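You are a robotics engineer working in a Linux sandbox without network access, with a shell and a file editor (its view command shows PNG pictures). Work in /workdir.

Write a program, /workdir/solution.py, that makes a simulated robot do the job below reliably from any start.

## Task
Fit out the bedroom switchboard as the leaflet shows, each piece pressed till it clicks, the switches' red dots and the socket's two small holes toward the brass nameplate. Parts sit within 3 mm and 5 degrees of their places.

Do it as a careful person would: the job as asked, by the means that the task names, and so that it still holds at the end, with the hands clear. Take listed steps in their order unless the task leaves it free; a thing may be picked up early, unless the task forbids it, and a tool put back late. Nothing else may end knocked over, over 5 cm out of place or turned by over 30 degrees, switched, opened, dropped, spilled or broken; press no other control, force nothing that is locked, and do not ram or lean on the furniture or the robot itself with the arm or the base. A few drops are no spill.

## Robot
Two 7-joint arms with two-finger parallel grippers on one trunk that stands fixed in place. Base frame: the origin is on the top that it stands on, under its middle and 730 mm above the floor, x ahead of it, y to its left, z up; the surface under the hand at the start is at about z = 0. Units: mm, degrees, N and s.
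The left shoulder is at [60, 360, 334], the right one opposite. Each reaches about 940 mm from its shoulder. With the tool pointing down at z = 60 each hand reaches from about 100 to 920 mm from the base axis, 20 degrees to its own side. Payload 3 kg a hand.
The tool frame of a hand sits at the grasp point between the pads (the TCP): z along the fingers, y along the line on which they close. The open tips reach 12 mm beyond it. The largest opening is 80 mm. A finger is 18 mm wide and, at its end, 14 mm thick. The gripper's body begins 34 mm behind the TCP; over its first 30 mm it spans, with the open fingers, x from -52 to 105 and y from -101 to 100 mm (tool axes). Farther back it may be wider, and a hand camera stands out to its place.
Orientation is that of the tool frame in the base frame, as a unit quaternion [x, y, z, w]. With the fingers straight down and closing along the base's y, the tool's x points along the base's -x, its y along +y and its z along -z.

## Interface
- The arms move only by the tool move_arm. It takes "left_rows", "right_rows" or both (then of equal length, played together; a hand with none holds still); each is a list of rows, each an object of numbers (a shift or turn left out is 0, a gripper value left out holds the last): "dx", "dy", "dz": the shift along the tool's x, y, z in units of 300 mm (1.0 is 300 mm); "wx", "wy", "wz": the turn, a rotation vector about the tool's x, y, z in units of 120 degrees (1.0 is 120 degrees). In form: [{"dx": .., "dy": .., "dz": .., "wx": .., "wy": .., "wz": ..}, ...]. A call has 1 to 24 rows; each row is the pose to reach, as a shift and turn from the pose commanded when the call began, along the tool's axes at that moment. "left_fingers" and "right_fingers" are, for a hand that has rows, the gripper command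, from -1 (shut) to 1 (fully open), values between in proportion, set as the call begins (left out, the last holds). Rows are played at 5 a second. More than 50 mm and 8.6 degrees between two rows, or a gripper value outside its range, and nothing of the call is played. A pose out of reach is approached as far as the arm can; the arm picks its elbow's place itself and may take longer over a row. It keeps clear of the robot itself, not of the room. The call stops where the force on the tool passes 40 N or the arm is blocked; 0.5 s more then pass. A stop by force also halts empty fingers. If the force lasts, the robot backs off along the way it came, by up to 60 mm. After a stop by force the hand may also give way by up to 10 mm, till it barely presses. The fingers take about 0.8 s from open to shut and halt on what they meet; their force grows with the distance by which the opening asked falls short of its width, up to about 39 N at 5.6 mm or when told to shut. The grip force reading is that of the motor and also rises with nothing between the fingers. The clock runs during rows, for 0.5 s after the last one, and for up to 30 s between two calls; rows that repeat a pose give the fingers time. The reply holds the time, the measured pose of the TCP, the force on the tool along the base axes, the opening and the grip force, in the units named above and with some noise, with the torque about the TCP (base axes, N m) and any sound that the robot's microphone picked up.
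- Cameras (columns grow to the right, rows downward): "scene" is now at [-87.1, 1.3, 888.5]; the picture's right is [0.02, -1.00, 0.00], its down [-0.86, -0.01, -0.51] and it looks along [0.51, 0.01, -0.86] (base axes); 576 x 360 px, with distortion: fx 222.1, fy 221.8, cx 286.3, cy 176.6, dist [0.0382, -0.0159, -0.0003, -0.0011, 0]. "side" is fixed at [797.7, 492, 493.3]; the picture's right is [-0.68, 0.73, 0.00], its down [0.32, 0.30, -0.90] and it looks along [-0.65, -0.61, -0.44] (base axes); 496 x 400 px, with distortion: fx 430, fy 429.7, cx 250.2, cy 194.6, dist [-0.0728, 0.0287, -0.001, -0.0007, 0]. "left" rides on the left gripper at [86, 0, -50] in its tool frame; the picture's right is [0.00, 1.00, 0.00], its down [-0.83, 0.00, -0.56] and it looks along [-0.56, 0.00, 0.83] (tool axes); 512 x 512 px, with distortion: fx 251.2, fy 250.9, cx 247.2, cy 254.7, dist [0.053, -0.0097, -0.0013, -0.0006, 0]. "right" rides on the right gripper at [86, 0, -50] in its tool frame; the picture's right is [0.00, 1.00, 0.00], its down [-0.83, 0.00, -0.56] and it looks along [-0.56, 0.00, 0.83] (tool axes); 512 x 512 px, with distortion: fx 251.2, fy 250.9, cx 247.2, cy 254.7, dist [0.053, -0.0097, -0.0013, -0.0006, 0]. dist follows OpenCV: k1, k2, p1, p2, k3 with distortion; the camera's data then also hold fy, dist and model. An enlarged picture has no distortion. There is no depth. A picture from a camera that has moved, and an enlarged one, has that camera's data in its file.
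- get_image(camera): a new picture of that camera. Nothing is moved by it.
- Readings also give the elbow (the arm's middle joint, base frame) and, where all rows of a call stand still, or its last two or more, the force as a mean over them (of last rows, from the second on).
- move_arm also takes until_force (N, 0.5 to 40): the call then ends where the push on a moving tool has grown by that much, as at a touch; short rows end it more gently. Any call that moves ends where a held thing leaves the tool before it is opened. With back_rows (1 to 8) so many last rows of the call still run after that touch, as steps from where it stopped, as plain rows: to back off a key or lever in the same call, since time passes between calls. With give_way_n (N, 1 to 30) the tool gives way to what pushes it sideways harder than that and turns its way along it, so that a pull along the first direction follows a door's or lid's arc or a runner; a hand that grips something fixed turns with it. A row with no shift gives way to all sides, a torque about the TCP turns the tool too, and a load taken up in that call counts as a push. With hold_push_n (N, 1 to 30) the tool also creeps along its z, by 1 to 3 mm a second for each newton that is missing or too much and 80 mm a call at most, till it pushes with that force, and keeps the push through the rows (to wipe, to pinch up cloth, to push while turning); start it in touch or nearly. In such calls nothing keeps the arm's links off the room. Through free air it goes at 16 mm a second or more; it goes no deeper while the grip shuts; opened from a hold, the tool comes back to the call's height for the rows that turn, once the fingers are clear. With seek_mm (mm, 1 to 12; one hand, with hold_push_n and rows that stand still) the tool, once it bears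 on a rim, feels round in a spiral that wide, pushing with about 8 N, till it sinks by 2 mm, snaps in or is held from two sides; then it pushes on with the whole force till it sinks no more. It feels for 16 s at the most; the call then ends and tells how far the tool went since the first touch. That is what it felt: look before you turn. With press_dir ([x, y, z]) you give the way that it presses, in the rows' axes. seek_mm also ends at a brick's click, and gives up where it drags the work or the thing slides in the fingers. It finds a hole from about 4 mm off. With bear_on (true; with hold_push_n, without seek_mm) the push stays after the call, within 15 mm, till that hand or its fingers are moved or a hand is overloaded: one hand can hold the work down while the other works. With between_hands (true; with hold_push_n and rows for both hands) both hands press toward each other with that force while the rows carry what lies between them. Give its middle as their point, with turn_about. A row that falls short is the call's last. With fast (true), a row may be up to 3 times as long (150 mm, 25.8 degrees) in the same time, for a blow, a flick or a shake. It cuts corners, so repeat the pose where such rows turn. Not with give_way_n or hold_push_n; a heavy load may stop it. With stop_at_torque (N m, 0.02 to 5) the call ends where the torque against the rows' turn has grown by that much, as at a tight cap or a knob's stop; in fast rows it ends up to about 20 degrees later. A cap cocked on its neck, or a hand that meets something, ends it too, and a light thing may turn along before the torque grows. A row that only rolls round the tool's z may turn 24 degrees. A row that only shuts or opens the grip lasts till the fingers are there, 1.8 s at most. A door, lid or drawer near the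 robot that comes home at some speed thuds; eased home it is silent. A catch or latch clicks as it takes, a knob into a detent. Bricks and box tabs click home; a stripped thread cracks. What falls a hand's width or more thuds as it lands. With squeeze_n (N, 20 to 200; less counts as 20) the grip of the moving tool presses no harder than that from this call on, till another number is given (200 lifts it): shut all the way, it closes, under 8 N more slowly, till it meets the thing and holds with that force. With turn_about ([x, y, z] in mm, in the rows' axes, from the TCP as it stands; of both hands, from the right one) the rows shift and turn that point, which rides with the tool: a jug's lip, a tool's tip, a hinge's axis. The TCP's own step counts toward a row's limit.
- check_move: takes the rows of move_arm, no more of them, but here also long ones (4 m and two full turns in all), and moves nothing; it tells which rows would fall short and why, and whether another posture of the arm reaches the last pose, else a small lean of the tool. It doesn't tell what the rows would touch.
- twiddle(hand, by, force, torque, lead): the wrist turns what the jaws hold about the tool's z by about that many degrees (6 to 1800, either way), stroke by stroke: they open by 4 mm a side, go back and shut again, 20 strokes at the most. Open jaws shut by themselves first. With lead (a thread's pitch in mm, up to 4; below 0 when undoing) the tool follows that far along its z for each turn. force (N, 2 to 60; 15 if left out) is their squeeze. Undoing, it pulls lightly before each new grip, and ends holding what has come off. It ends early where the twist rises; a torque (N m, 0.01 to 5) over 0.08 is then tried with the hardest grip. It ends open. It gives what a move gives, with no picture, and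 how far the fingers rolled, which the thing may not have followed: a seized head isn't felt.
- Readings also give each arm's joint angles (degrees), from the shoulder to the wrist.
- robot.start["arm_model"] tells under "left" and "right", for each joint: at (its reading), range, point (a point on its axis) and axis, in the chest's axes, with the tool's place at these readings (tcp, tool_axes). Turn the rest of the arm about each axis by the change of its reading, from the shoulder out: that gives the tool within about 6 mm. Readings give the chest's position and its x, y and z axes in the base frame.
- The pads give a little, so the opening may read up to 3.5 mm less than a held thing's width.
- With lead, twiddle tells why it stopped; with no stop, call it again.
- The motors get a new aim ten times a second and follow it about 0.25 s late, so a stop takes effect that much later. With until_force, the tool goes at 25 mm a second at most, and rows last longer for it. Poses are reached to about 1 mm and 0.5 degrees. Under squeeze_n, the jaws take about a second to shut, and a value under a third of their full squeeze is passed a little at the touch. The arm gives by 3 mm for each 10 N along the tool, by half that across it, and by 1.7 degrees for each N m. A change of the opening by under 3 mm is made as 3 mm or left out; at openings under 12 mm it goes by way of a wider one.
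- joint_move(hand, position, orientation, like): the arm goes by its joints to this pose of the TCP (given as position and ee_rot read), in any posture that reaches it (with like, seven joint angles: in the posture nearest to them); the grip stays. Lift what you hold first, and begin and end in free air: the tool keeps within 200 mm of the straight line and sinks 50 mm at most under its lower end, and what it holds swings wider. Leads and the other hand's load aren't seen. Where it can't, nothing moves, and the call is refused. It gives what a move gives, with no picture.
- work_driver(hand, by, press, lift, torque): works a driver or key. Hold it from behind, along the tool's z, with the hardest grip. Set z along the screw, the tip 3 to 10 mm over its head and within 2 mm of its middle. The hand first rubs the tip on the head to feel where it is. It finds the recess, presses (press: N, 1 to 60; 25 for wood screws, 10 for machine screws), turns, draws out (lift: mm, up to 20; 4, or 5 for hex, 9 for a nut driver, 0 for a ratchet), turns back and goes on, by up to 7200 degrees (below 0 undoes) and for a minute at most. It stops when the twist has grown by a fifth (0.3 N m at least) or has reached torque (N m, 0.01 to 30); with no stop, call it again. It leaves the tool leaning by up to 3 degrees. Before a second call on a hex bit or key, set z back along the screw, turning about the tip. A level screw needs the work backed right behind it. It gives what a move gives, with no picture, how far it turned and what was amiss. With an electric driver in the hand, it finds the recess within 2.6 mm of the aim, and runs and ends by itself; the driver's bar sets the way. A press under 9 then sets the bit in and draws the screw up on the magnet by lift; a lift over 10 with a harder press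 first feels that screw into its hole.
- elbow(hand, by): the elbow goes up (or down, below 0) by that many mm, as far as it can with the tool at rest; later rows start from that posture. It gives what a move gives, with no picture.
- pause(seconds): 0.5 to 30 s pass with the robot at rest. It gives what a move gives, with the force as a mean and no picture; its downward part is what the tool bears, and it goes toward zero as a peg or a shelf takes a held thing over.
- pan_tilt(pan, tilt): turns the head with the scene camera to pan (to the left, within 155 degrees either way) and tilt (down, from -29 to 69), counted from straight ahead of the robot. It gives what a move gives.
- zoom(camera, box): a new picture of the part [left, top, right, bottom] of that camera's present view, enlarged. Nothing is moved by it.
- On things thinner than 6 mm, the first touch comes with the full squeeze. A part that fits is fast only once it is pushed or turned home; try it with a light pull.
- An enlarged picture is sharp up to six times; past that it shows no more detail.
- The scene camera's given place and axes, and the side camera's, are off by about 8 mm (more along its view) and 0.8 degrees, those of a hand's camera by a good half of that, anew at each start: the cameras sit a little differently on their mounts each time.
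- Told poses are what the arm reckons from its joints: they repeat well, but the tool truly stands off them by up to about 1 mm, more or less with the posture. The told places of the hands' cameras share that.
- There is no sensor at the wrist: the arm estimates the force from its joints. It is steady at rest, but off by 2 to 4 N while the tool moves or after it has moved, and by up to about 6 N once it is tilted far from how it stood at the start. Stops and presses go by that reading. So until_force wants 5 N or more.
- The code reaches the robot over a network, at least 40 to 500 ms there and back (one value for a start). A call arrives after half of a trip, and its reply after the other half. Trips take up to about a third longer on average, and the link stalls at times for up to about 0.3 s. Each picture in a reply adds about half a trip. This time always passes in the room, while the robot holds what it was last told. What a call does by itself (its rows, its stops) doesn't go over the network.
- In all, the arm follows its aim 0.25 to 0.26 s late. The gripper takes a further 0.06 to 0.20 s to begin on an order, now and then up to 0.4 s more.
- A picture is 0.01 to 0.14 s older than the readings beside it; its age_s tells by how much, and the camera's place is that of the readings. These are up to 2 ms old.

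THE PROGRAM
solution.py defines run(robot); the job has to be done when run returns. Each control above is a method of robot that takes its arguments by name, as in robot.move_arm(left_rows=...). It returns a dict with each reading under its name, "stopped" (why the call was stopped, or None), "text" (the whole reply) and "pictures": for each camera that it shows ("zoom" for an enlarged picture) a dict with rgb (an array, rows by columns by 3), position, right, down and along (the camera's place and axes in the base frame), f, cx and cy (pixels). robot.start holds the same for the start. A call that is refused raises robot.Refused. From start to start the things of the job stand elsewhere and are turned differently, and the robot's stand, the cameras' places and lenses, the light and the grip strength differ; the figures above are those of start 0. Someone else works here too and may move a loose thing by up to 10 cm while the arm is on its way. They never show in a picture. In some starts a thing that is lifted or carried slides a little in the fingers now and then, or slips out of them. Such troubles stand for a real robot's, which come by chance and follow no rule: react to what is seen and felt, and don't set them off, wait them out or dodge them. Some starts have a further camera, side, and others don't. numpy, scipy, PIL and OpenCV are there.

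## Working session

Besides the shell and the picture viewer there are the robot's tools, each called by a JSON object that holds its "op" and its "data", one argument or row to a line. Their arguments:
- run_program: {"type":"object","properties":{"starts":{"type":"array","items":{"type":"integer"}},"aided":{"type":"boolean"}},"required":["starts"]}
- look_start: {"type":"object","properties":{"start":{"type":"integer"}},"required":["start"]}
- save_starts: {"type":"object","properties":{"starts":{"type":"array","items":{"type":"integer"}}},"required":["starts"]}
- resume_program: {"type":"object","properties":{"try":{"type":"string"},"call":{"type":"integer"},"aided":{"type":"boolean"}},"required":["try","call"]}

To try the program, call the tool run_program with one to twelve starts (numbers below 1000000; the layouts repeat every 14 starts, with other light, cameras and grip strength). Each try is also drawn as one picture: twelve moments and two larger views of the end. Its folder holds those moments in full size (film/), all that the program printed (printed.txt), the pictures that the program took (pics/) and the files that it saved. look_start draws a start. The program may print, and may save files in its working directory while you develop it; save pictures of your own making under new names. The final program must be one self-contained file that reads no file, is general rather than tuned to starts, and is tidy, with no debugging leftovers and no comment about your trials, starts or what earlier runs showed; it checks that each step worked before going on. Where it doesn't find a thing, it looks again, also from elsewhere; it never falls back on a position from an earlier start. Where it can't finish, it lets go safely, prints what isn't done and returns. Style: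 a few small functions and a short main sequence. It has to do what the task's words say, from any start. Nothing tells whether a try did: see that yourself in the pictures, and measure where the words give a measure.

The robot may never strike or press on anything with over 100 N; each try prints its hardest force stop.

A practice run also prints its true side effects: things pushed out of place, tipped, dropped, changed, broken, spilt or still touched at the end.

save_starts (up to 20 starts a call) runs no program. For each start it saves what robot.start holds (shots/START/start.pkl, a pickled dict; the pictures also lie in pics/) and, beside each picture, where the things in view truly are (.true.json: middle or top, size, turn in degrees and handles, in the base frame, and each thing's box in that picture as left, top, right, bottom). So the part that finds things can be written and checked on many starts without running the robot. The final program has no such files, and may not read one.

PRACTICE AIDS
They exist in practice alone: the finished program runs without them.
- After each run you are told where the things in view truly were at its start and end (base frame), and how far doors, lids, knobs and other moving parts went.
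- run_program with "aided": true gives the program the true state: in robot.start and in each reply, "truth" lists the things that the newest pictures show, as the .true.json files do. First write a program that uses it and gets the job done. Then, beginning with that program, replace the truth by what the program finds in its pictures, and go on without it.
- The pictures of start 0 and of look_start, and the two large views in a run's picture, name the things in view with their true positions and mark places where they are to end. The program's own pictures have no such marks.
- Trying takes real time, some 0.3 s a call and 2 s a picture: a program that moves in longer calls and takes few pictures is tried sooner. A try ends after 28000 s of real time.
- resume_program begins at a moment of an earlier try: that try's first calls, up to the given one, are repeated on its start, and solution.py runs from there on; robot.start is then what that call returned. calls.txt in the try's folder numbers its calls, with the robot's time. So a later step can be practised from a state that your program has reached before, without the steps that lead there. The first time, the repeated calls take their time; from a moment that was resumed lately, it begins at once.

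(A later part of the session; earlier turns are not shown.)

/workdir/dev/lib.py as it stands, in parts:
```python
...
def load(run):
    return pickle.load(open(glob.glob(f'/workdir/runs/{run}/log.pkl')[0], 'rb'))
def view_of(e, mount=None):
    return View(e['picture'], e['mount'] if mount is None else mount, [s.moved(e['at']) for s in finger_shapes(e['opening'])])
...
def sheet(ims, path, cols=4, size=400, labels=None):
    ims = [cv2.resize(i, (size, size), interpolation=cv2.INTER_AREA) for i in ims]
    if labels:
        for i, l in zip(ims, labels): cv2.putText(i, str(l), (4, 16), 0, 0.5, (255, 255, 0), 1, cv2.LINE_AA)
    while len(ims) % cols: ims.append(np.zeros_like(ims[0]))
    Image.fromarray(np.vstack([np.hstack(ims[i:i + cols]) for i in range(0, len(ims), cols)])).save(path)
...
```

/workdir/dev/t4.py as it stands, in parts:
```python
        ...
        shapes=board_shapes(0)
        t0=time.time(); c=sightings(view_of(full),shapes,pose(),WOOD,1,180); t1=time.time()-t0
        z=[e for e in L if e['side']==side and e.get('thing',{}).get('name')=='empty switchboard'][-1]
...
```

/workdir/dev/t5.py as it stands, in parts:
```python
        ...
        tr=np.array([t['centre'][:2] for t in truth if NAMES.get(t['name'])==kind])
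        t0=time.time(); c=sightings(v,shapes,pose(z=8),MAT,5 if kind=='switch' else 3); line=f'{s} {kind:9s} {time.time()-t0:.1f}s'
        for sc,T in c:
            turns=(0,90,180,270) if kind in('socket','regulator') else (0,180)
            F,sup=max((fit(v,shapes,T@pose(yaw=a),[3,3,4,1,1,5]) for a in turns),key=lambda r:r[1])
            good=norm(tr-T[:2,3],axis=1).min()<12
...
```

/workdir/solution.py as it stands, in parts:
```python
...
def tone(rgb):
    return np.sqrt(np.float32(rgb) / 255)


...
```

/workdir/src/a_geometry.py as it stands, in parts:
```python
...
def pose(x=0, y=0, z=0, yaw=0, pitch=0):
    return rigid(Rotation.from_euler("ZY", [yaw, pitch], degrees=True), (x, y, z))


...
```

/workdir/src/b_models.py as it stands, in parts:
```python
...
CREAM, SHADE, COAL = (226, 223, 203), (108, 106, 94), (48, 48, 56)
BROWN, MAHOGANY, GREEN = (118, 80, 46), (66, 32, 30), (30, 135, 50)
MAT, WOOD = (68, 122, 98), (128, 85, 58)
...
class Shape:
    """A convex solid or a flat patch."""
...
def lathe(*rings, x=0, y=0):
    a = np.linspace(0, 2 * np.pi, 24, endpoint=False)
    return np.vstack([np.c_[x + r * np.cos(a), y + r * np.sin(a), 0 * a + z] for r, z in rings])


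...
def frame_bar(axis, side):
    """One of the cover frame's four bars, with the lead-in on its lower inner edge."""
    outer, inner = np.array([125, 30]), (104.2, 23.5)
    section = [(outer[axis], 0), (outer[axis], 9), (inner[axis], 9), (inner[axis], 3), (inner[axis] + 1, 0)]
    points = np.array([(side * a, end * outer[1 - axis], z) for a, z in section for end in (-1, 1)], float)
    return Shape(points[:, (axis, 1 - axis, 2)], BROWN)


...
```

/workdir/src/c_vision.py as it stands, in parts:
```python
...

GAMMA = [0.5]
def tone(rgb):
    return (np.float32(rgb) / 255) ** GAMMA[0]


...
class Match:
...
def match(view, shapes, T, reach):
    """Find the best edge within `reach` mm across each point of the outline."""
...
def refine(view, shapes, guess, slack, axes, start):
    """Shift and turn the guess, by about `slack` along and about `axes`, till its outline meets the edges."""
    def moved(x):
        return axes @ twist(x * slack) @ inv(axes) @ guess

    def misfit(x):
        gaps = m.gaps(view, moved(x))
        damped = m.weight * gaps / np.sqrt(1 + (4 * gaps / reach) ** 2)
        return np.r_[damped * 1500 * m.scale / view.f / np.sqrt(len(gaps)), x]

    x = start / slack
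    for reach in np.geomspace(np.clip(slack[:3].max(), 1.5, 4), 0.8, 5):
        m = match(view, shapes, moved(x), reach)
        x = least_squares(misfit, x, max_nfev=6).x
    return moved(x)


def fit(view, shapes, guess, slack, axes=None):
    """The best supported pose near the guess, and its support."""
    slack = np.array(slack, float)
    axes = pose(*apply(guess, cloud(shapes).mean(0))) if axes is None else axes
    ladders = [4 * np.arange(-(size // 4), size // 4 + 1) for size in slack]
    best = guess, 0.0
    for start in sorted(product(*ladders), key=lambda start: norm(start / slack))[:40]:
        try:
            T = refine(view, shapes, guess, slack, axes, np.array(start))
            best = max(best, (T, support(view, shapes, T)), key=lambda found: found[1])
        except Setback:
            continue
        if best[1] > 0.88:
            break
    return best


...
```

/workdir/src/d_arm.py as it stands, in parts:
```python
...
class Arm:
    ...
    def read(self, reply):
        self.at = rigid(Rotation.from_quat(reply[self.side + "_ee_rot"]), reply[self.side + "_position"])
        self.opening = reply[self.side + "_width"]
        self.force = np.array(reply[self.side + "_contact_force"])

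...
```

```bash
cd /workdir && python3 - <<'EOF'
s=open('src/c_vision.py').read()
i=s.index('    def misfit(x):\n        gaps = m.gaps'); j=s.index('def fit(')
s=s[:i]+'''    x = start / slack
    for reach in np.geomspace(np.clip(slack[:3].max(), 1.5, 4), 0.8, 6):
        m = match(view, shapes, moved(x), reach)
        gaps = m.gaps(view, moved(x))
        rates = np.array([m.gaps(view, moved(x + 0.01 * unit)) - gaps for unit in np.eye(6)]) / 0.01
        step = np.zeros(6)
        for tolerance in reach / np.array([1, 2, 3, 4]):
            weight = m.weight ** 2 / (1 + ((gaps + step @ rates) / tolerance) ** 2)
            weight *= (1500 * m.scale / view.f) ** 2 / (weight.sum() + 1e-9)
            step = -np.linalg.solve(rates * weight @ rates.T + np.eye(6), rates * weight @ gaps + x)
        x = x + step
    return moved(x)


'''+s[j:]
s=s.replace("return (np.float32(rgb) / 255) ** GAMMA[0]","return np.sqrt(np.float32(rgb) / 255)").replace("GAMMA = [0.5]\n","")
open('src/c_vision.py','w').write(s)
s=open('dev/t4.py').read()
s=s.replace("WOOD,1,180)","WOOD,2,180)").replace("3.9","4")
open('dev/t4.py','w').write(s)
s=open('dev/t5.py').read()
s=s.replace("[3,3,4,1,1,5]","[3,3,3,1,1,5]").replace("pose(z=8),MAT,5 if kind=='switch' else 3)","pose(z={'frame':16,'light':11}.get(kind,8)),MAT,5 if kind=='switch' else 3,{'knob':1,'switch':360}.get(kind,180))")
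open('dev/t5.py','w').write(s)
s=open('src/b_models.py').read()
s=s.replace("return Shape(points[:, (axis, 1 - axis, 2)], BROWN)","return Shape(points[:, (axis, 1 - axis, 2)], BROWN, mark=True)")
open('src/b_models.py','w').write(s)
EOF
time python3 dev/t4.py; time python3 dev/t5.py
```

```text
1 left 2.7s 0.66 0.54 | 0.83 0.99 0.30 0.29 [207.85  14.23] [209.62  20.07   1.6 ] -103.2 [209.0, 20.0, 26.0] -103.0
     0.99 0.97 0.99 [ 0.82 -1.55  1.83  0.01 -0.12  0.04] [208.45  20.34] 0.06
1 right 2.7s 0.67 0.55 | 0.77 0.94 0.19 0.28 [204.49  13.46] [207.08  19.72   0.87] -103.4 [209.0, 20.0, 26.0] -103.0
     0.98 0.95 0.97 [-0.56  1.21 -0.29 -0.4   0.35 -0.66] [209.82  20.33] 0.11
4 left 2.6s 0.68 0.54 | 0.79 0.92 0.14 0.21 [189.32 -63.03] [194.55 -64.02   5.76] -91.0 [202.0, -70.0, 26.0] -91.0
     0.96 0.97 0.52 [-30.44   8.66   4.76   2.49   6.27  -4.92] [190.37 -69.93] 0.58
4 right 3.1s 0.71 0.56 | 0.80 0.92 0.34 0.32 [199.66 -66.68] [202.9  -67.39   3.62] -91.4 [202.0, -70.0, 26.0] -91.0
     0.92 0.94 0.99 [ 0.2   0.26  4.88  0.18 -0.25 -0.15] [202.57 -68.45] 0.07
6 left 3.1s 0.69 0.64 | 0.27 0.26 0.81 0.93 [582.59 -37.  ] [ 212.1  -133.91    4.68] -80.8 [217.0, -129.0, 26.0] -80.0
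     0.97 0.99 0.98 [ 2.57  0.51  4.01 -0.4   0.69 -0.8 ] [ 216.62 -128.11] 0.08
6 right 3.1s 0.66 0.59 | 0.86 0.93 0.42 0.38 [ 211.81 -135.53] [ 213.75 -134.4     0.21] -80.4 [217.0, -129.0, 26.0] -80.0
     0.96 1.00 1.00 [ 3.25  0.79 -0.24 -0.1   0.33 -0.4 ] [ 216.15 -129.56] 0.06
11 left 3.0s 0.68 0.57 | 0.81 0.97 0.30 0.27 [206.74 -65.28] [209.35 -69.9   -2.45] -91.8 [208.0, -68.0, 26.0] -92.0
     0.99 0.98 1.00 [ 1.01 -0.79 -2.91  0.05  0.1  -0.51] [208.73 -69.08] 0.05
11 right 2.8s 0.73 0.56 | 0.80 0.94 0.26 0.28 [206.94 -59.32] [210.29 -61.13   2.67] -91.7 [208.0, -68.0, 26.0] -92.0
     0.96 0.99 1.00 [-7.42 -0.42  2.52  0.27 -0.02  0.12] [208.09 -68.33] 0.12
1 socket    2.2s | 0.83 0.82* z1.00/0.20/0.20/0.20 d[0.5 0.1 0.5 0.1] | 0.81 0.20  z0.20/0.20/0.20/0.20 | 0.53 0.11 
1 regulator 2.2s | 0.70 1.00* z0.89/0.89/0.89/0.89 d[ 0.4  0.7 -0.1 90. ] | 0.57 0.20  z0.20/0.20/0.20/0.20 | 0.49 0.47  z0.32/0.37/0.32/0.37
1 indicator 2.0s | 0.83 0.95* z1.00/1.00 d[   0.2    0.9    0.3 -180. ] | 0.60 0.51  z0.43/0.43 | 0.49 0.14 
1 bell      2.0s | 0.87 0.75* z0.99/0.99 d[  -0.     1.    -0.8 -179.9] | 0.62 0.64  z0.39/0.39 | 0.44 0.18 
1 switch    4.0s | 0.87 1.00* z1.00/0.20 d[0.1 1.1 0.2 0.1] | 0.86 0.97* z1.00/0.20 d[-0.   0.7 -0.1  0. ] | 0.83 0.51  z0.33/0.26 | 0.74 0.95* z0.93/0.20 d[ 0.3  0.  -0.4  0.1] | 0.61 0.65 
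1 frame     2.4s | 0.60 0.87* z0.77/0.77 d[ 1.9  1.4 -0.5  0.8] | 0.38 0.41  | 0.38 0.42 
1 knob      0.2s | 0.90 1.00* z0.89/0.89 d[ 2.6  1.3 -0.9 78.2] | 0.41 0.56  | 0.40 0.00 
1 light     2.2s | 0.80 0.78* z0.96/0.96 d[   2.7    2.3   -0.9 -177.3] | 0.41 0.00  | 0.34 0.00 
4 socket    2.2s | 0.79 0.70  | 0.78 0.20  z0.20/0.20/0.20/0.20 | 0.59 0.00 
4 regulator 2.4s | 0.68 0.85* z0.57/0.57/0.57/0.57 d[-4.8  8.4 -4.1 95.4] | 0.57 0.20  | 0.49 0.00 
4 indicator 2.1s | 0.92 1.00  | 0.55 0.06  | 0.54 0.39 
4 bell      2.1s | 0.76 0.69* z0.72/0.72 d[ -10.1   -1.6   -1.  -174. ] | 0.65 0.51  | 0.47 0.06 
4 switch    3.9s | 0.86 1.00  | 0.85 0.90  | 0.72 0.71* z0.45/0.32 d[-1.8  1.  -0.5  5.6] | 0.70 0.39  | 0.60 0.45 
4 frame     2.1s | 0.62 0.94* z0.78/0.78 d[ 2.   1.2  1.1 -0.1] | 0.38 0.39  | 0.35 0.53 
4 knob      0.1s | 0.79 0.88* z0.67/0.67 d[ 1.1  2.3 -0.9 91.6] | 0.37 0.56  | 0.37 0.56 
4 light     2.0s | 0.41 0.00  | 0.39 0.94* z0.84/0.84 d[   0.4    1.4    1.  -179.7] | 0.35 0.04 
6 socket    2.0s | 0.81 0.64* z1.00/0.20/0.20/0.20 d[-0.3  1.   0.7  0.3] | 0.80 0.20  z0.20/0.20/0.20/0.20 | 0.63 0.20  z0.20/0.00/0.00/0.20
6 regulator 2.0s | 0.78 0.98* z0.83/0.79/0.83/0.79 d[   0.6   -0.    -0.6 -179.7] | 0.56 0.20  z0.20/0.20/0.20/0.20 | 0.52 0.57 
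6 indicator 1.9s | 0.93 1.00* z0.92/0.92 d[   0.1    0.7    0.2 -179.7] | 0.56 0.10  | 0.52 0.64  z0.44/0.44
6 bell      1.8s | 0.66 0.12  z0.00/0.00 | 0.62 0.62* z0.81/0.81 d[ -0.5  -0.3  -0.8 180. ] | 0.51 0.64  z0.46/0.46
6 switch    3.6s | 0.86 0.92* z0.85/0.20 d[-0.2  0.8 -0.1  0.1] | 0.75 0.88* z0.85/0.20 d[-0.1 -0.2 -0.1  0.4] | 0.72 0.92* z0.93/0.20 d[-0.4  0.1  0.9  0.2] | 0.66 0.33  z0.20/0.20 | 0.63 0.57  z0.51/0.20
6 frame     2.0s | 0.58 0.76* z0.86/0.86 d[-0.5 -0.8 -0.7  0.3] | 0.43 0.46  | 0.37 0.45 
6 knob      0.1s | 0.70 0.81* z0.68/0.68 d[ 0.2  0.8 -1.4 82.5] | 0.39 0.50  | 0.37 0.25 
6 light     2.0s | 0.75 0.64* z0.72/0.72 d[ 1.8  0.2  0.  88.7] | 0.40 0.00  | 0.36 0.00 
11 socket    1.9s | 0.81 1.00* z1.00/0.20/0.20/0.20 d[-0.2  0.3  1.1  0.2] | 0.80 0.20  z0.20/0.20/0.20/0.20 | 0.55 0.00 
11 regulator 2.0s | 0.70 0.88* z0.86/0.81/0.86/0.81 d[   1.1   -0.7   -0.8 -179.9] | 0.53 0.20  z0.20/0.20/0.20/0.20 | 0.46 0.37  z0.18/0.16/0.18/0.16
11 indicator 1.8s | 0.96 1.00* z1.00/1.00 d[   0.1    0.5   -0.2 -179.8] | 0.55 0.39  z0.36/0.36 | 0.53 0.15 
11 bell      1.8s | 0.79 0.75* z0.82/0.82 d[   0.4   -1.1   -0.8 -179.6] | 0.67 0.21  z0.06/0.06 | 0.48 0.19 
11 switch    3.8s | 0.86 0.97* z0.90/0.20 d[ 0.6  0.7 -0.1  0.2] | 0.86 0.94* z1.00/0.20 d[-0.9 -1.  -0.1  0.2] | 0.70 0.88* z0.84/0.20 d[ 0.6 -0.9 -0.8  0.1] | 0.66 0.51  z0.33/0.39 | 0.62 0.56  z0.39/0.26
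11 frame     2.1s | 0.60 0.92* z0.77/0.77 d[-1.1  0.6 -0.4  0.1] | 0.41 0.40  | 0.33 0.34 
11 knob      0.1s | 0.83 0.94* z0.66/0.66 d[-0.7  1.3 -1.2 80.2] | 0.39 0.00  | 0.38 0.31 
11 light     2.0s | 0.66 0.94* z0.97/0.97 d[  -1.2    0.5    0.1 -180. ] | 0.43 0.15  | 0.34 0.20 
real	0m39.900s
user	0m39.905s
sys	0m1.039s

real	1m19.658s
user	1m20.250s
sys	0m2.160s
```

```bash
cd /workdir && cat runs/006_start0/printed.txt | cut -c1-260 | tail -45; tail -30 runs/006_start0/calls.txt | cut -c1-250
```

```text
left_joint angles: [19.8, 14.1, 8.1, 158.5, -14.0, 7.7, -48.3]
left_elbow: [202.9, 296.2, 620.9]
right_position: [399.4, -619.9, 330.2]
right_ee_rot: [0.257, 0.966, -0.001, 0.0]
right_contact_force: [-0.4, 1.3, -0.5]
right_mean force: [-0.42, 1.26, -0.52]
right_moment: [-0.21, 0.0, 0.14]
right_width: 79.9
right_finger_force: 0.1
right_joint angles: [-18.3, -21.7, -18.0, 140.7, -7.6, 60.2, -1.4]
right_elbow: [10.0, -369.8, 657.1]
left joints allow a turn about the tool's z of: [200.0, -230.0]
chest position: [-0.0, -0.1, 334.0]
chest axes: [[1.0, 0.0, 0.0], [0.0, 1.0, 0.0], [0.0, 0.0, 1.0]]
head pan, tilt: [1.0, 59.2]
left t 38.6 aim [380. 165. 120.] err [ 0.5 -0.5 -0.2] rot [-0.    0.   -0.16] F [-0.7  0.7  0.1] w 44.3 None []
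left t 41.3 aim [350.   0. 160.] err [-0.3  1.4  0.1] rot [ 0.   -0.16  0.32] F [-1.5  1.1  2.1] w 44.3 None []
right t 44.5 aim [ 400. -400.  250.] err [ 2.1  1.  -1.9] rot [-0.1   0.13 -0.03] F [ 0.9 -0.7  1.8] w 79.9 None []
right t 46.8 aim [ 350. -150.   90.] err [ 0.8 -0.3 -0.8] rot [0.4  0.3  0.24] F [ 0.7 -0.6  1.8] w 79.9 None []
left t 51.2 aim [350.   0. 160.] err [-0.1 -0.2  0.4] rot [0.   0.23 0.11] F [0.7 0.9 1.2] w 44.3 None []
left t 54.8 aim [350.   0. 160.] err [-0.4 -0.5  0.3] rot [-0.08  0.08 -0.16] F [-0.1  0.8  0.3] w 44.3 None []
right t 57.2 aim [ 400. -400.  250.] err [ 0.7 -0.9  0.2] rot [-0.   -0.08 -0.11] F [ 0.4  0.7 -0.1] w 79.9 None []
right t 60.4 aim [ 400. -620.  330.] err [ 0.  -0.7 -0.1] rot [-0.36 -0.02  0.13] F [ 0.8 -0.6  1.5] w 79.9 None []
left t 62.2 aim [ 209.21 -128.99  110.  ] err [-0.61 -0.31 -0.6 ] rot [ 0.    0.   -0.03] F [ 0.  -0.3  2. ] w 44.3 None []
left t 63.4 aim [ 209.21 -128.99  105.  ] err [0.29 0.89 0.4 ] rot [-0.16  0.   -0.03] F [-1.4 -0.5  2.1] w 44.3 None []
left t 66.0 aim [ 209.21 -128.99   95.  ] err [ 0.29 -0.11 -0.2 ] rot [-0.16  0.   -0.03] F [-1.9 -0.4  0.9] w 44.3 None []
['time: 66.0', 'left_contact_force: [-1.9, -0.4, 0.9]', 'left_mean force: [-1.9, -0.42, 0.78]', 'left_moment: [0.06, -0.08, -0.01]', 'left_width: 44.3', 'left_finger_force: 38.5', "left joints allow a turn about the tool's z of: [230.0, -170.0]"]
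left t 67.9 aim [ 209.21 -128.99   85.  ] err [ 0.09 -0.71  1.1 ] rot [ 0.4  -0.25 -0.11] F [ 0.5 -2.8  2.3] w 44.3 None []
['time: 67.9', 'left_contact_force: [0.5, -2.8, 2.3]', 'left_mean force: [0.41, -2.5, 2.23]', 'left_moment: [0.01, 0.07, -0.11]', 'left_width: 44.3', 'left_finger_force: 38.8', "left joints allow a turn about the tool's z of: [230.0, -170.0]"]
left t 69.7 aim [ 209.21 -128.99   78.  ] err [-0.31 -0.11  0.1 ] rot [-0.08  0.24  0.3 ] F [ 1.  -2.5  4.3] w 44.3 None []
['time: 69.7', 'left_contact_force: [1.0, -2.5, 4.3]', 'left_mean force: [0.87, -2.45, 4.5]', 'left_moment: [-0.07, 0.16, 0.01]', 'left_width: 44.3', 'left_finger_force: 39.4', "left joints allow a turn about the tool's z of: [230.0, -170.0]"]
left t 71.4 aim [ 209.21 -128.99   72.  ] err [-0.51 -0.11  1.9 ] rot [-0.16  0.   -0.11] F [ 0.3 -0.8  9.7] w 44.3 None []
['time: 71.4', 'left_contact_force: [0.3, -0.8, 9.7]', 'left_mean force: [0.22, -0.78, 9.76]', 'left_moment: [-0.04, 0.23, 0.0]', 'left_width: 44.3', 'left_finger_force: 39.0', "left joints allow a turn about the tool's z of: [230.0, -170.0]"]
left t 72.9 aim [ 209.21 -128.99   68.  ] err [ 0.29 -0.21  0.7 ] rot [-0.16  0.   -0.19] F [-1.8 -0.5  9.6] w 44.3 None []
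['time: 72.9', 'left_contact_force: [-1.8, -0.5, 9.6]', 'left_mean force: [-1.98, 0.52, 11.76]', 'left_moment: [-0.09, 0.1, -0.02]', 'left_width: 44.3', 'left_finger_force: 39.2', "left joints allow a turn about the tool's z of: [230.0, -170.0]", 'heard: snap'
left t 74.3 aim [ 209.21 -128.99   66.  ] err [ 0.39 -0.01  2.  ] rot [ 0.08 -0.08  0.3 ] F [-2.9  2.2 16.2] w 44.3 None []
['time: 74.3', 'left_contact_force: [-2.9, 2.2, 16.2]', 'left_mean force: [-2.96, 2.2, 16.31]', 'left_moment: [-0.06, -0.01, 0.13]', 'left_width: 44.3', 'left_finger_force: 39.0', "left joints allow a turn about the tool's z of: [230.0, -170.0]"]
left t 75.9 aim [ 209.21 -128.99   64.  ] err [ 0.29 -0.01  3.9 ] rot [-0.08 -0.08  0.21] F [-1.5  4.7 22.2] w 44.3 None []
['time: 75.9', 'left_contact_force: [-1.5, 4.7, 22.2]', 'left_mean force: [-2.06, 5.83, 24.72]', 'left_moment: [-0.15, -0.28, 0.06]', 'left_width: 44.3', 'left_finger_force: 39.5', "left joints allow a turn about the tool's z of: [230.0, -170.0]"]
left t 77.5 aim [ 209.21 -128.99   63.  ] err [ 0.29 -0.11  4.7 ] rot [-0.16  0.   -0.03] F [-3.1 10.3 37.9] w 44.3 None []
['time: 77.5', 'left_contact_force: [-3.1, 10.3, 37.9]', 'left_mean force: [-3.14, 10.42, 37.87]', 'left_moment: [-0.02, 0.14, 0.04]', 'left_width: 44.3', 'left_finger_force: 38.7', "left joints allow a turn about the tool's z of: [230.0, -170.0]"]
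left t 78.5 aim [ 209.21 -128.99   62.  ] err [-0.11  0.09  3.5 ] rot [-0.16  0.   -0.11] F [-1.5  2.3  2.9] w 44.3 stopped in row 2 (left hand): the force on the tool passed its limit at 41 N (the readings are from after the stop); the commanded pose is now t
['time: 78.5', 'left_contact_force: [-1.5, 2.3, 2.9]', 'left_moment: [-0.05, -0.23, -0.07]', 'left_width: 44.3', 'left_finger_force: 38.9', "left joints allow a turn about the tool's z of: [230.0, -170.0]", 'stops so far: 1, the hardest at 41 N', 'stopped in r
left t 80.9 aim [ 209.1 -128.9   65.5] err [ 0.4 -0.6  1.4] rot [0. 0. 0.] F [-1.   0.1  1.1] w 61.9 None []
left t 82.1 aim [ 209.5 -129.5  116.9] err [-0.3  0.5 -0.6] rot [0. 0. 0.] F [-0.1 -1.6  1.4] w 61.9 None []
28 34.5 s zoom
29 37.0 s move_arm
30 37.3 s zoom
31 38.6 s move_arm
32 38.9 s zoom
33 41.3 s move_arm
34 44.5 s move_arm
35 46.8 s move_arm
36 47.0 s zoom
37 51.2 s move_arm
38 51.5 s zoom
39 54.8 s move_arm
40 57.2 s move_arm
41 60.4 s move_arm
42 62.2 s move_arm
43 63.4 s move_arm
44 63.9 s zoom
45 66.0 s move_arm
46 67.9 s move_arm
47 69.7 s move_arm
48 71.4 s move_arm
49 72.9 s move_arm
50 74.3 s move_arm
51 75.9 s move_arm
52 77.5 s move_arm
53 78.5 s move_arm
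54 78.8 s zoom
55 80.9 s move_arm
56 82.1 s move_arm
57 82.3 s zoom
```

```bash
cd /workdir && cat > dev/t7.py <<'EOF'
exec(open('/workdir/dev/lib.py').read())
ims=[]
for s in (1,4,6,11):
    L=load(f'008_start{s}')
    for z in L:
        if z.get('thing',{}).get('name')=='fan knob': 
            im=z['picture']['rgb']; ims.append(np.uint8(255*(im[128:384,128:384]/255)**.5))
S=pickle.load(open('runs/007_start0/shots.pkl','rb'))
for i in (24,25,26,28): ims.append(np.uint8(255*(S[i]['rgb']/255)**.6))
sheet(ims,'pics/a.png',4,450)
# colour of paper, wood and mat in the survey views
for s in (1,4,6,11):
    L=load(f'008_start{s}'); e=[e for e in L if 'thing' not in e and 'cal' not in e][1]
    v=view_of(e); t=v.image/norm(v.image,axis=2,keepdims=True)
    for name,(r,c) in dict(paper=(495,290),paper2=(420,300),wood=(300,256),glare=(70,150),glare2=(90,200),mat=(330,490)).items():
        print(s,name,t[r-3:r+4,c-3:c+4].mean((0,1)).round(3).tolist(),norm(v.image[r-3:r+4,c-3:c+4].mean((0,1))).round(2),end=' | ')
    print()
EOF
python3 dev/t7.py | sed 's/\(\.[0-9][0-9]\)[0-9]*/\1/g'
```

```text
1 paper [0.59, 0.58, 0.55] 1.27 | 1 paper2 [0.58, 0.57, 0.56] 1.52 | 1 wood [0.66, 0.56, 0.48] 1.1 | 1 glare [0.63, 0.57, 0.52] 1.24 | 1 glare2 [0.64, 0.56, 0.50] 1.17 | 1 mat [0.50, 0.64, 0.57] 0.75 | 
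4 paper [0.58, 0.58, 0.56] 1.05 | 4 paper2 [0.58, 0.57, 0.56] 1.33 | 4 wood [0.65, 0.56, 0.50] 0.97 | 4 glare [0.63, 0.56, 0.52] 0.97 | 4 glare2 [0.63, 0.56, 0.51] 1.08 | 4 mat [0.50, 0.64, 0.58] 0.93 | 
6 paper [0.67, 0.56, 0.48] 0.8 | 6 paper2 [0.66, 0.56, 0.48] 0.9 | 6 wood [0.66, 0.56, 0.48] 0.9 | 6 glare [0.63, 0.57, 0.52] 1.01 | 6 glare2 [0.61, 0.57, 0.53] 1.19 | 6 mat [0.66, 0.57, 0.47] 0.8 | 
11 paper [0.58, 0.57, 0.56] 1.27 | 11 paper2 [0.60, 0.57, 0.54] 1.12 | 11 wood [0.66, 0.56, 0.49] 1.11 | 11 glare [0.64, 0.56, 0.51] 1.16 | 11 glare2 [0.63, 0.56, 0.52] 1.23 | 11 mat [0.56, 0.59, 0.57] 1.36 | 
```

View /workdir/pics/a.png

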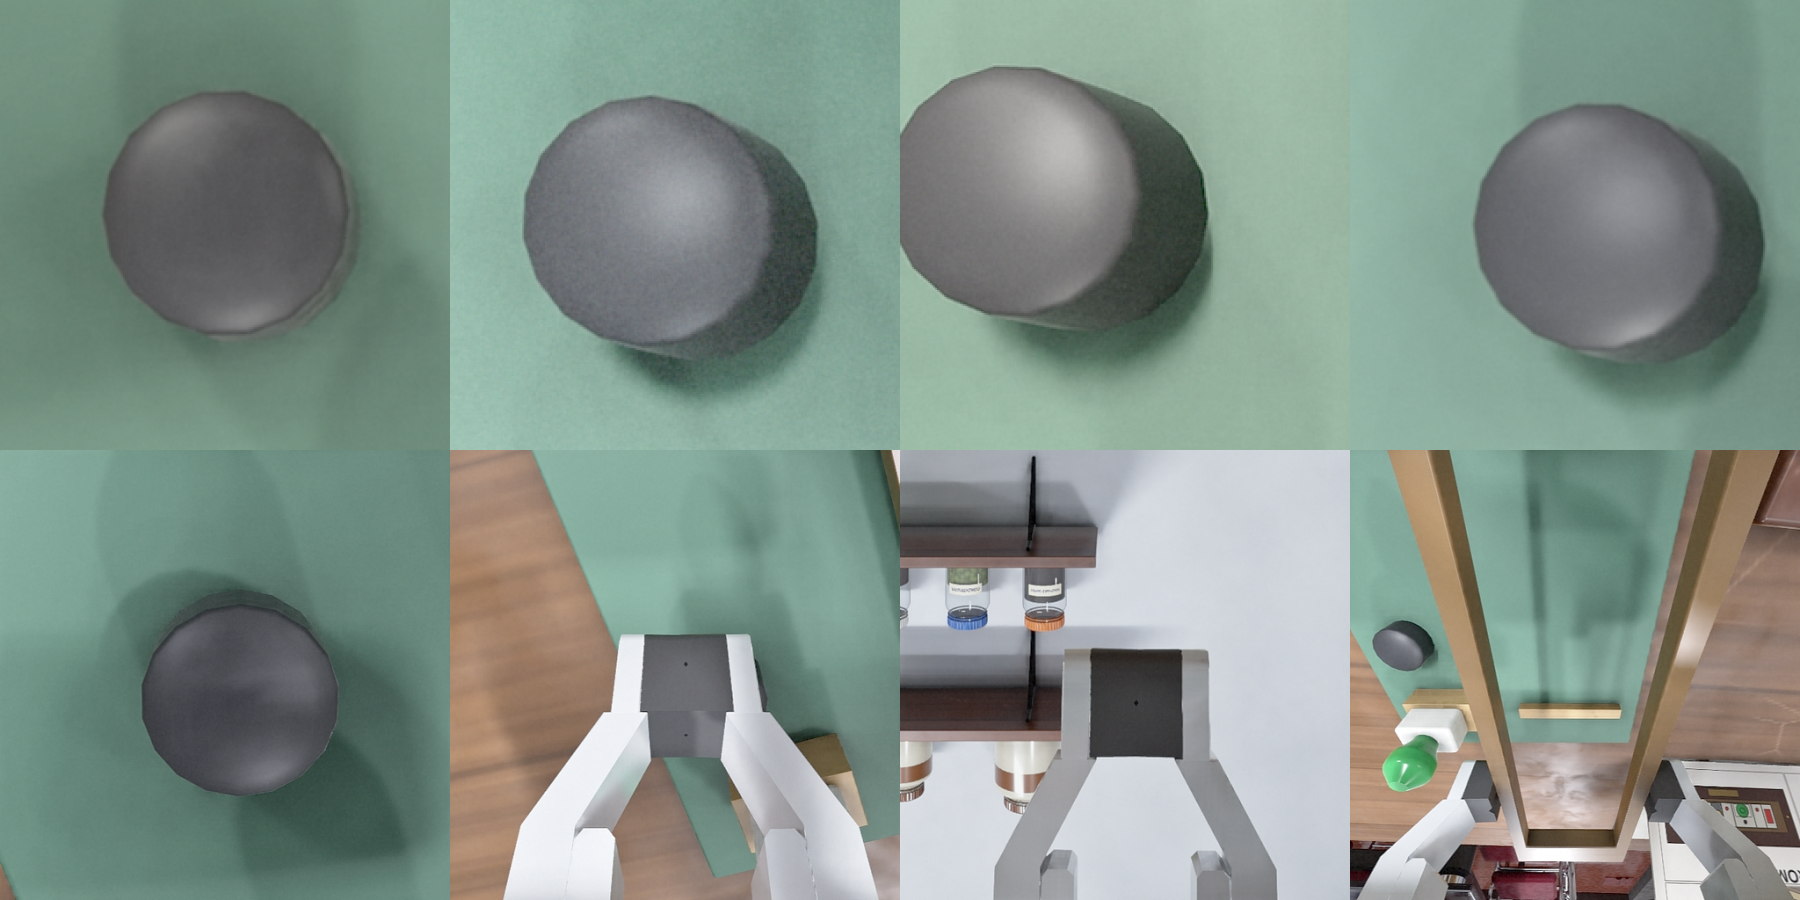

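```bash
cd /workdir && cat > dev/t8.py <<'EOF'
exec(open('/workdir/dev/lib.py').read())
M=pickle.load(open('dev/mounts008.pkl','rb'))
for s in (1,4,6,11):
    L=load(f'008_start{s}')
    for z in L:
        t=z.get('thing',{})
        if t.get('name')=='fan knob':
            v=view_of(z,M[s,'right']); res=[]
            for rb,rt in product(np.arange(14,15.6,.25),np.arange(13.5,15.1,.25)):
                sh=[Shape(lathe((rb,0),(rt,17)),COAL,-1)]
                F,sup=fit(v,sh,pose(*t['centre'][:2],8),[4,4,.01,.01,.01,.01]); m=match(v,sh,F,1)
                res.append((np.sqrt(np.mean(m.gaps(v,F).clip(-.5,.5)**2)).round(3),rb,rt,round(sup,2)))
            print(s,np.array(sorted(res)[:3]).tolist())
EOF
python3 dev/t8.py
```

```text
1 [[0.193, 14.5, 14.75, 0.94], [0.195, 14.25, 14.75, 0.95], [0.199, 14.5, 14.5, 0.94]]
4 [[0.246, 14.0, 14.5, 0.96], [0.264, 14.25, 14.25, 0.93], [0.269, 14.25, 14.5, 0.87]]
6 [[0.278, 14.25, 14.75, 0.74], [0.281, 14.0, 14.75, 0.78], [0.29, 14.5, 14.5, 0.71]]
11 [[0.237, 14.0, 14.5, 0.93], [0.265, 14.0, 14.25, 0.88], [0.269, 14.25, 14.5, 0.86]]
```

```bash
cd /workdir && sed -i 's/for rb,rt in product(np.arange(14,15.6,.25),np.arange(13.5,15.1,.25)):/for rb,rt,h in product(np.arange(14,15.6,.3),np.arange(14,15.6,.3),(10,11,12,13,14,15,16)):/; s/(rt,17))/(rt,h))/; s/rb,rt,round(sup,2)/rb,rt,h,round(sup,2)/' dev/t8.py && python3 dev/t8.py | sed 's/\(\.[0-9][0-9][0-9]\)[0-9]*/\1/g'; python3 - <<'EOF'
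import json,glob
for f in sorted(glob.glob('/workdir/shots/*/pics/000_scene.true.json'))[:14]:
    d=json.load(open(f)); d=d if isinstance(d,list) else d.get('things',d)
    print([ (t['size'],t['foot_top_z']) for t in d if 'knob' in t['name']],end=' ')
EOF
```

```text
1 [[0.168, 14.0, 14.900, 10.0, 1.0], [0.198, 14.600, 14.900, 15.0, 0.94], [0.204, 14.600, 14.600, 16.0, 0.94]]
4 [[0.161, 14.900, 14.600, 14.0, 0.96], [0.162, 15.200, 14.900, 13.0, 0.96], [0.164, 14.600, 14.600, 15.0, 0.97]]
6 [[0.157, 14.600, 14.900, 14.0, 0.96], [0.175, 14.900, 14.900, 14.0, 0.96], [0.176, 14.600, 14.600, 15.0, 0.97]]
11 [[0.174, 14.600, 14.900, 14.0, 0.94], [0.177, 14.600, 14.600, 15.0, 0.94], [0.182, 14.900, 14.600, 14.0, 0.93]]
[([31.0, 31.0, 17.0], [8.0, 25.0])] [([31.0, 31.0, 17.0], [8.0, 25.0])] [([31.0, 31.0, 17.0], [8.0, 25.0])] [([31.0, 31.0, 17.0], [8.0, 25.0])] [([31.0, 31.0, 17.0], [8.0, 25.0])] [([31.0, 31.0, 17.0], [8.0, 25.0])] [([31.0, 31.0, 17.0], [8.0, 25.0])] [([31.0, 31.0, 17.0], [8.0, 25.0])] [([31.0, 31.0, 17.0], [8.0, 25.0])] [([31.0, 31.0, 17.0], [8.0, 25.0])] [([31.0, 31.0, 17.0], [8.0, 25.0])] [([31.0, 31.0, 17.0], [8.0, 25.0])] [([31.0, 31.0, 17.0], [8.0, 25.0])] [([31.0, 31.0, 17.0], [8.0, 25.0])] 
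```

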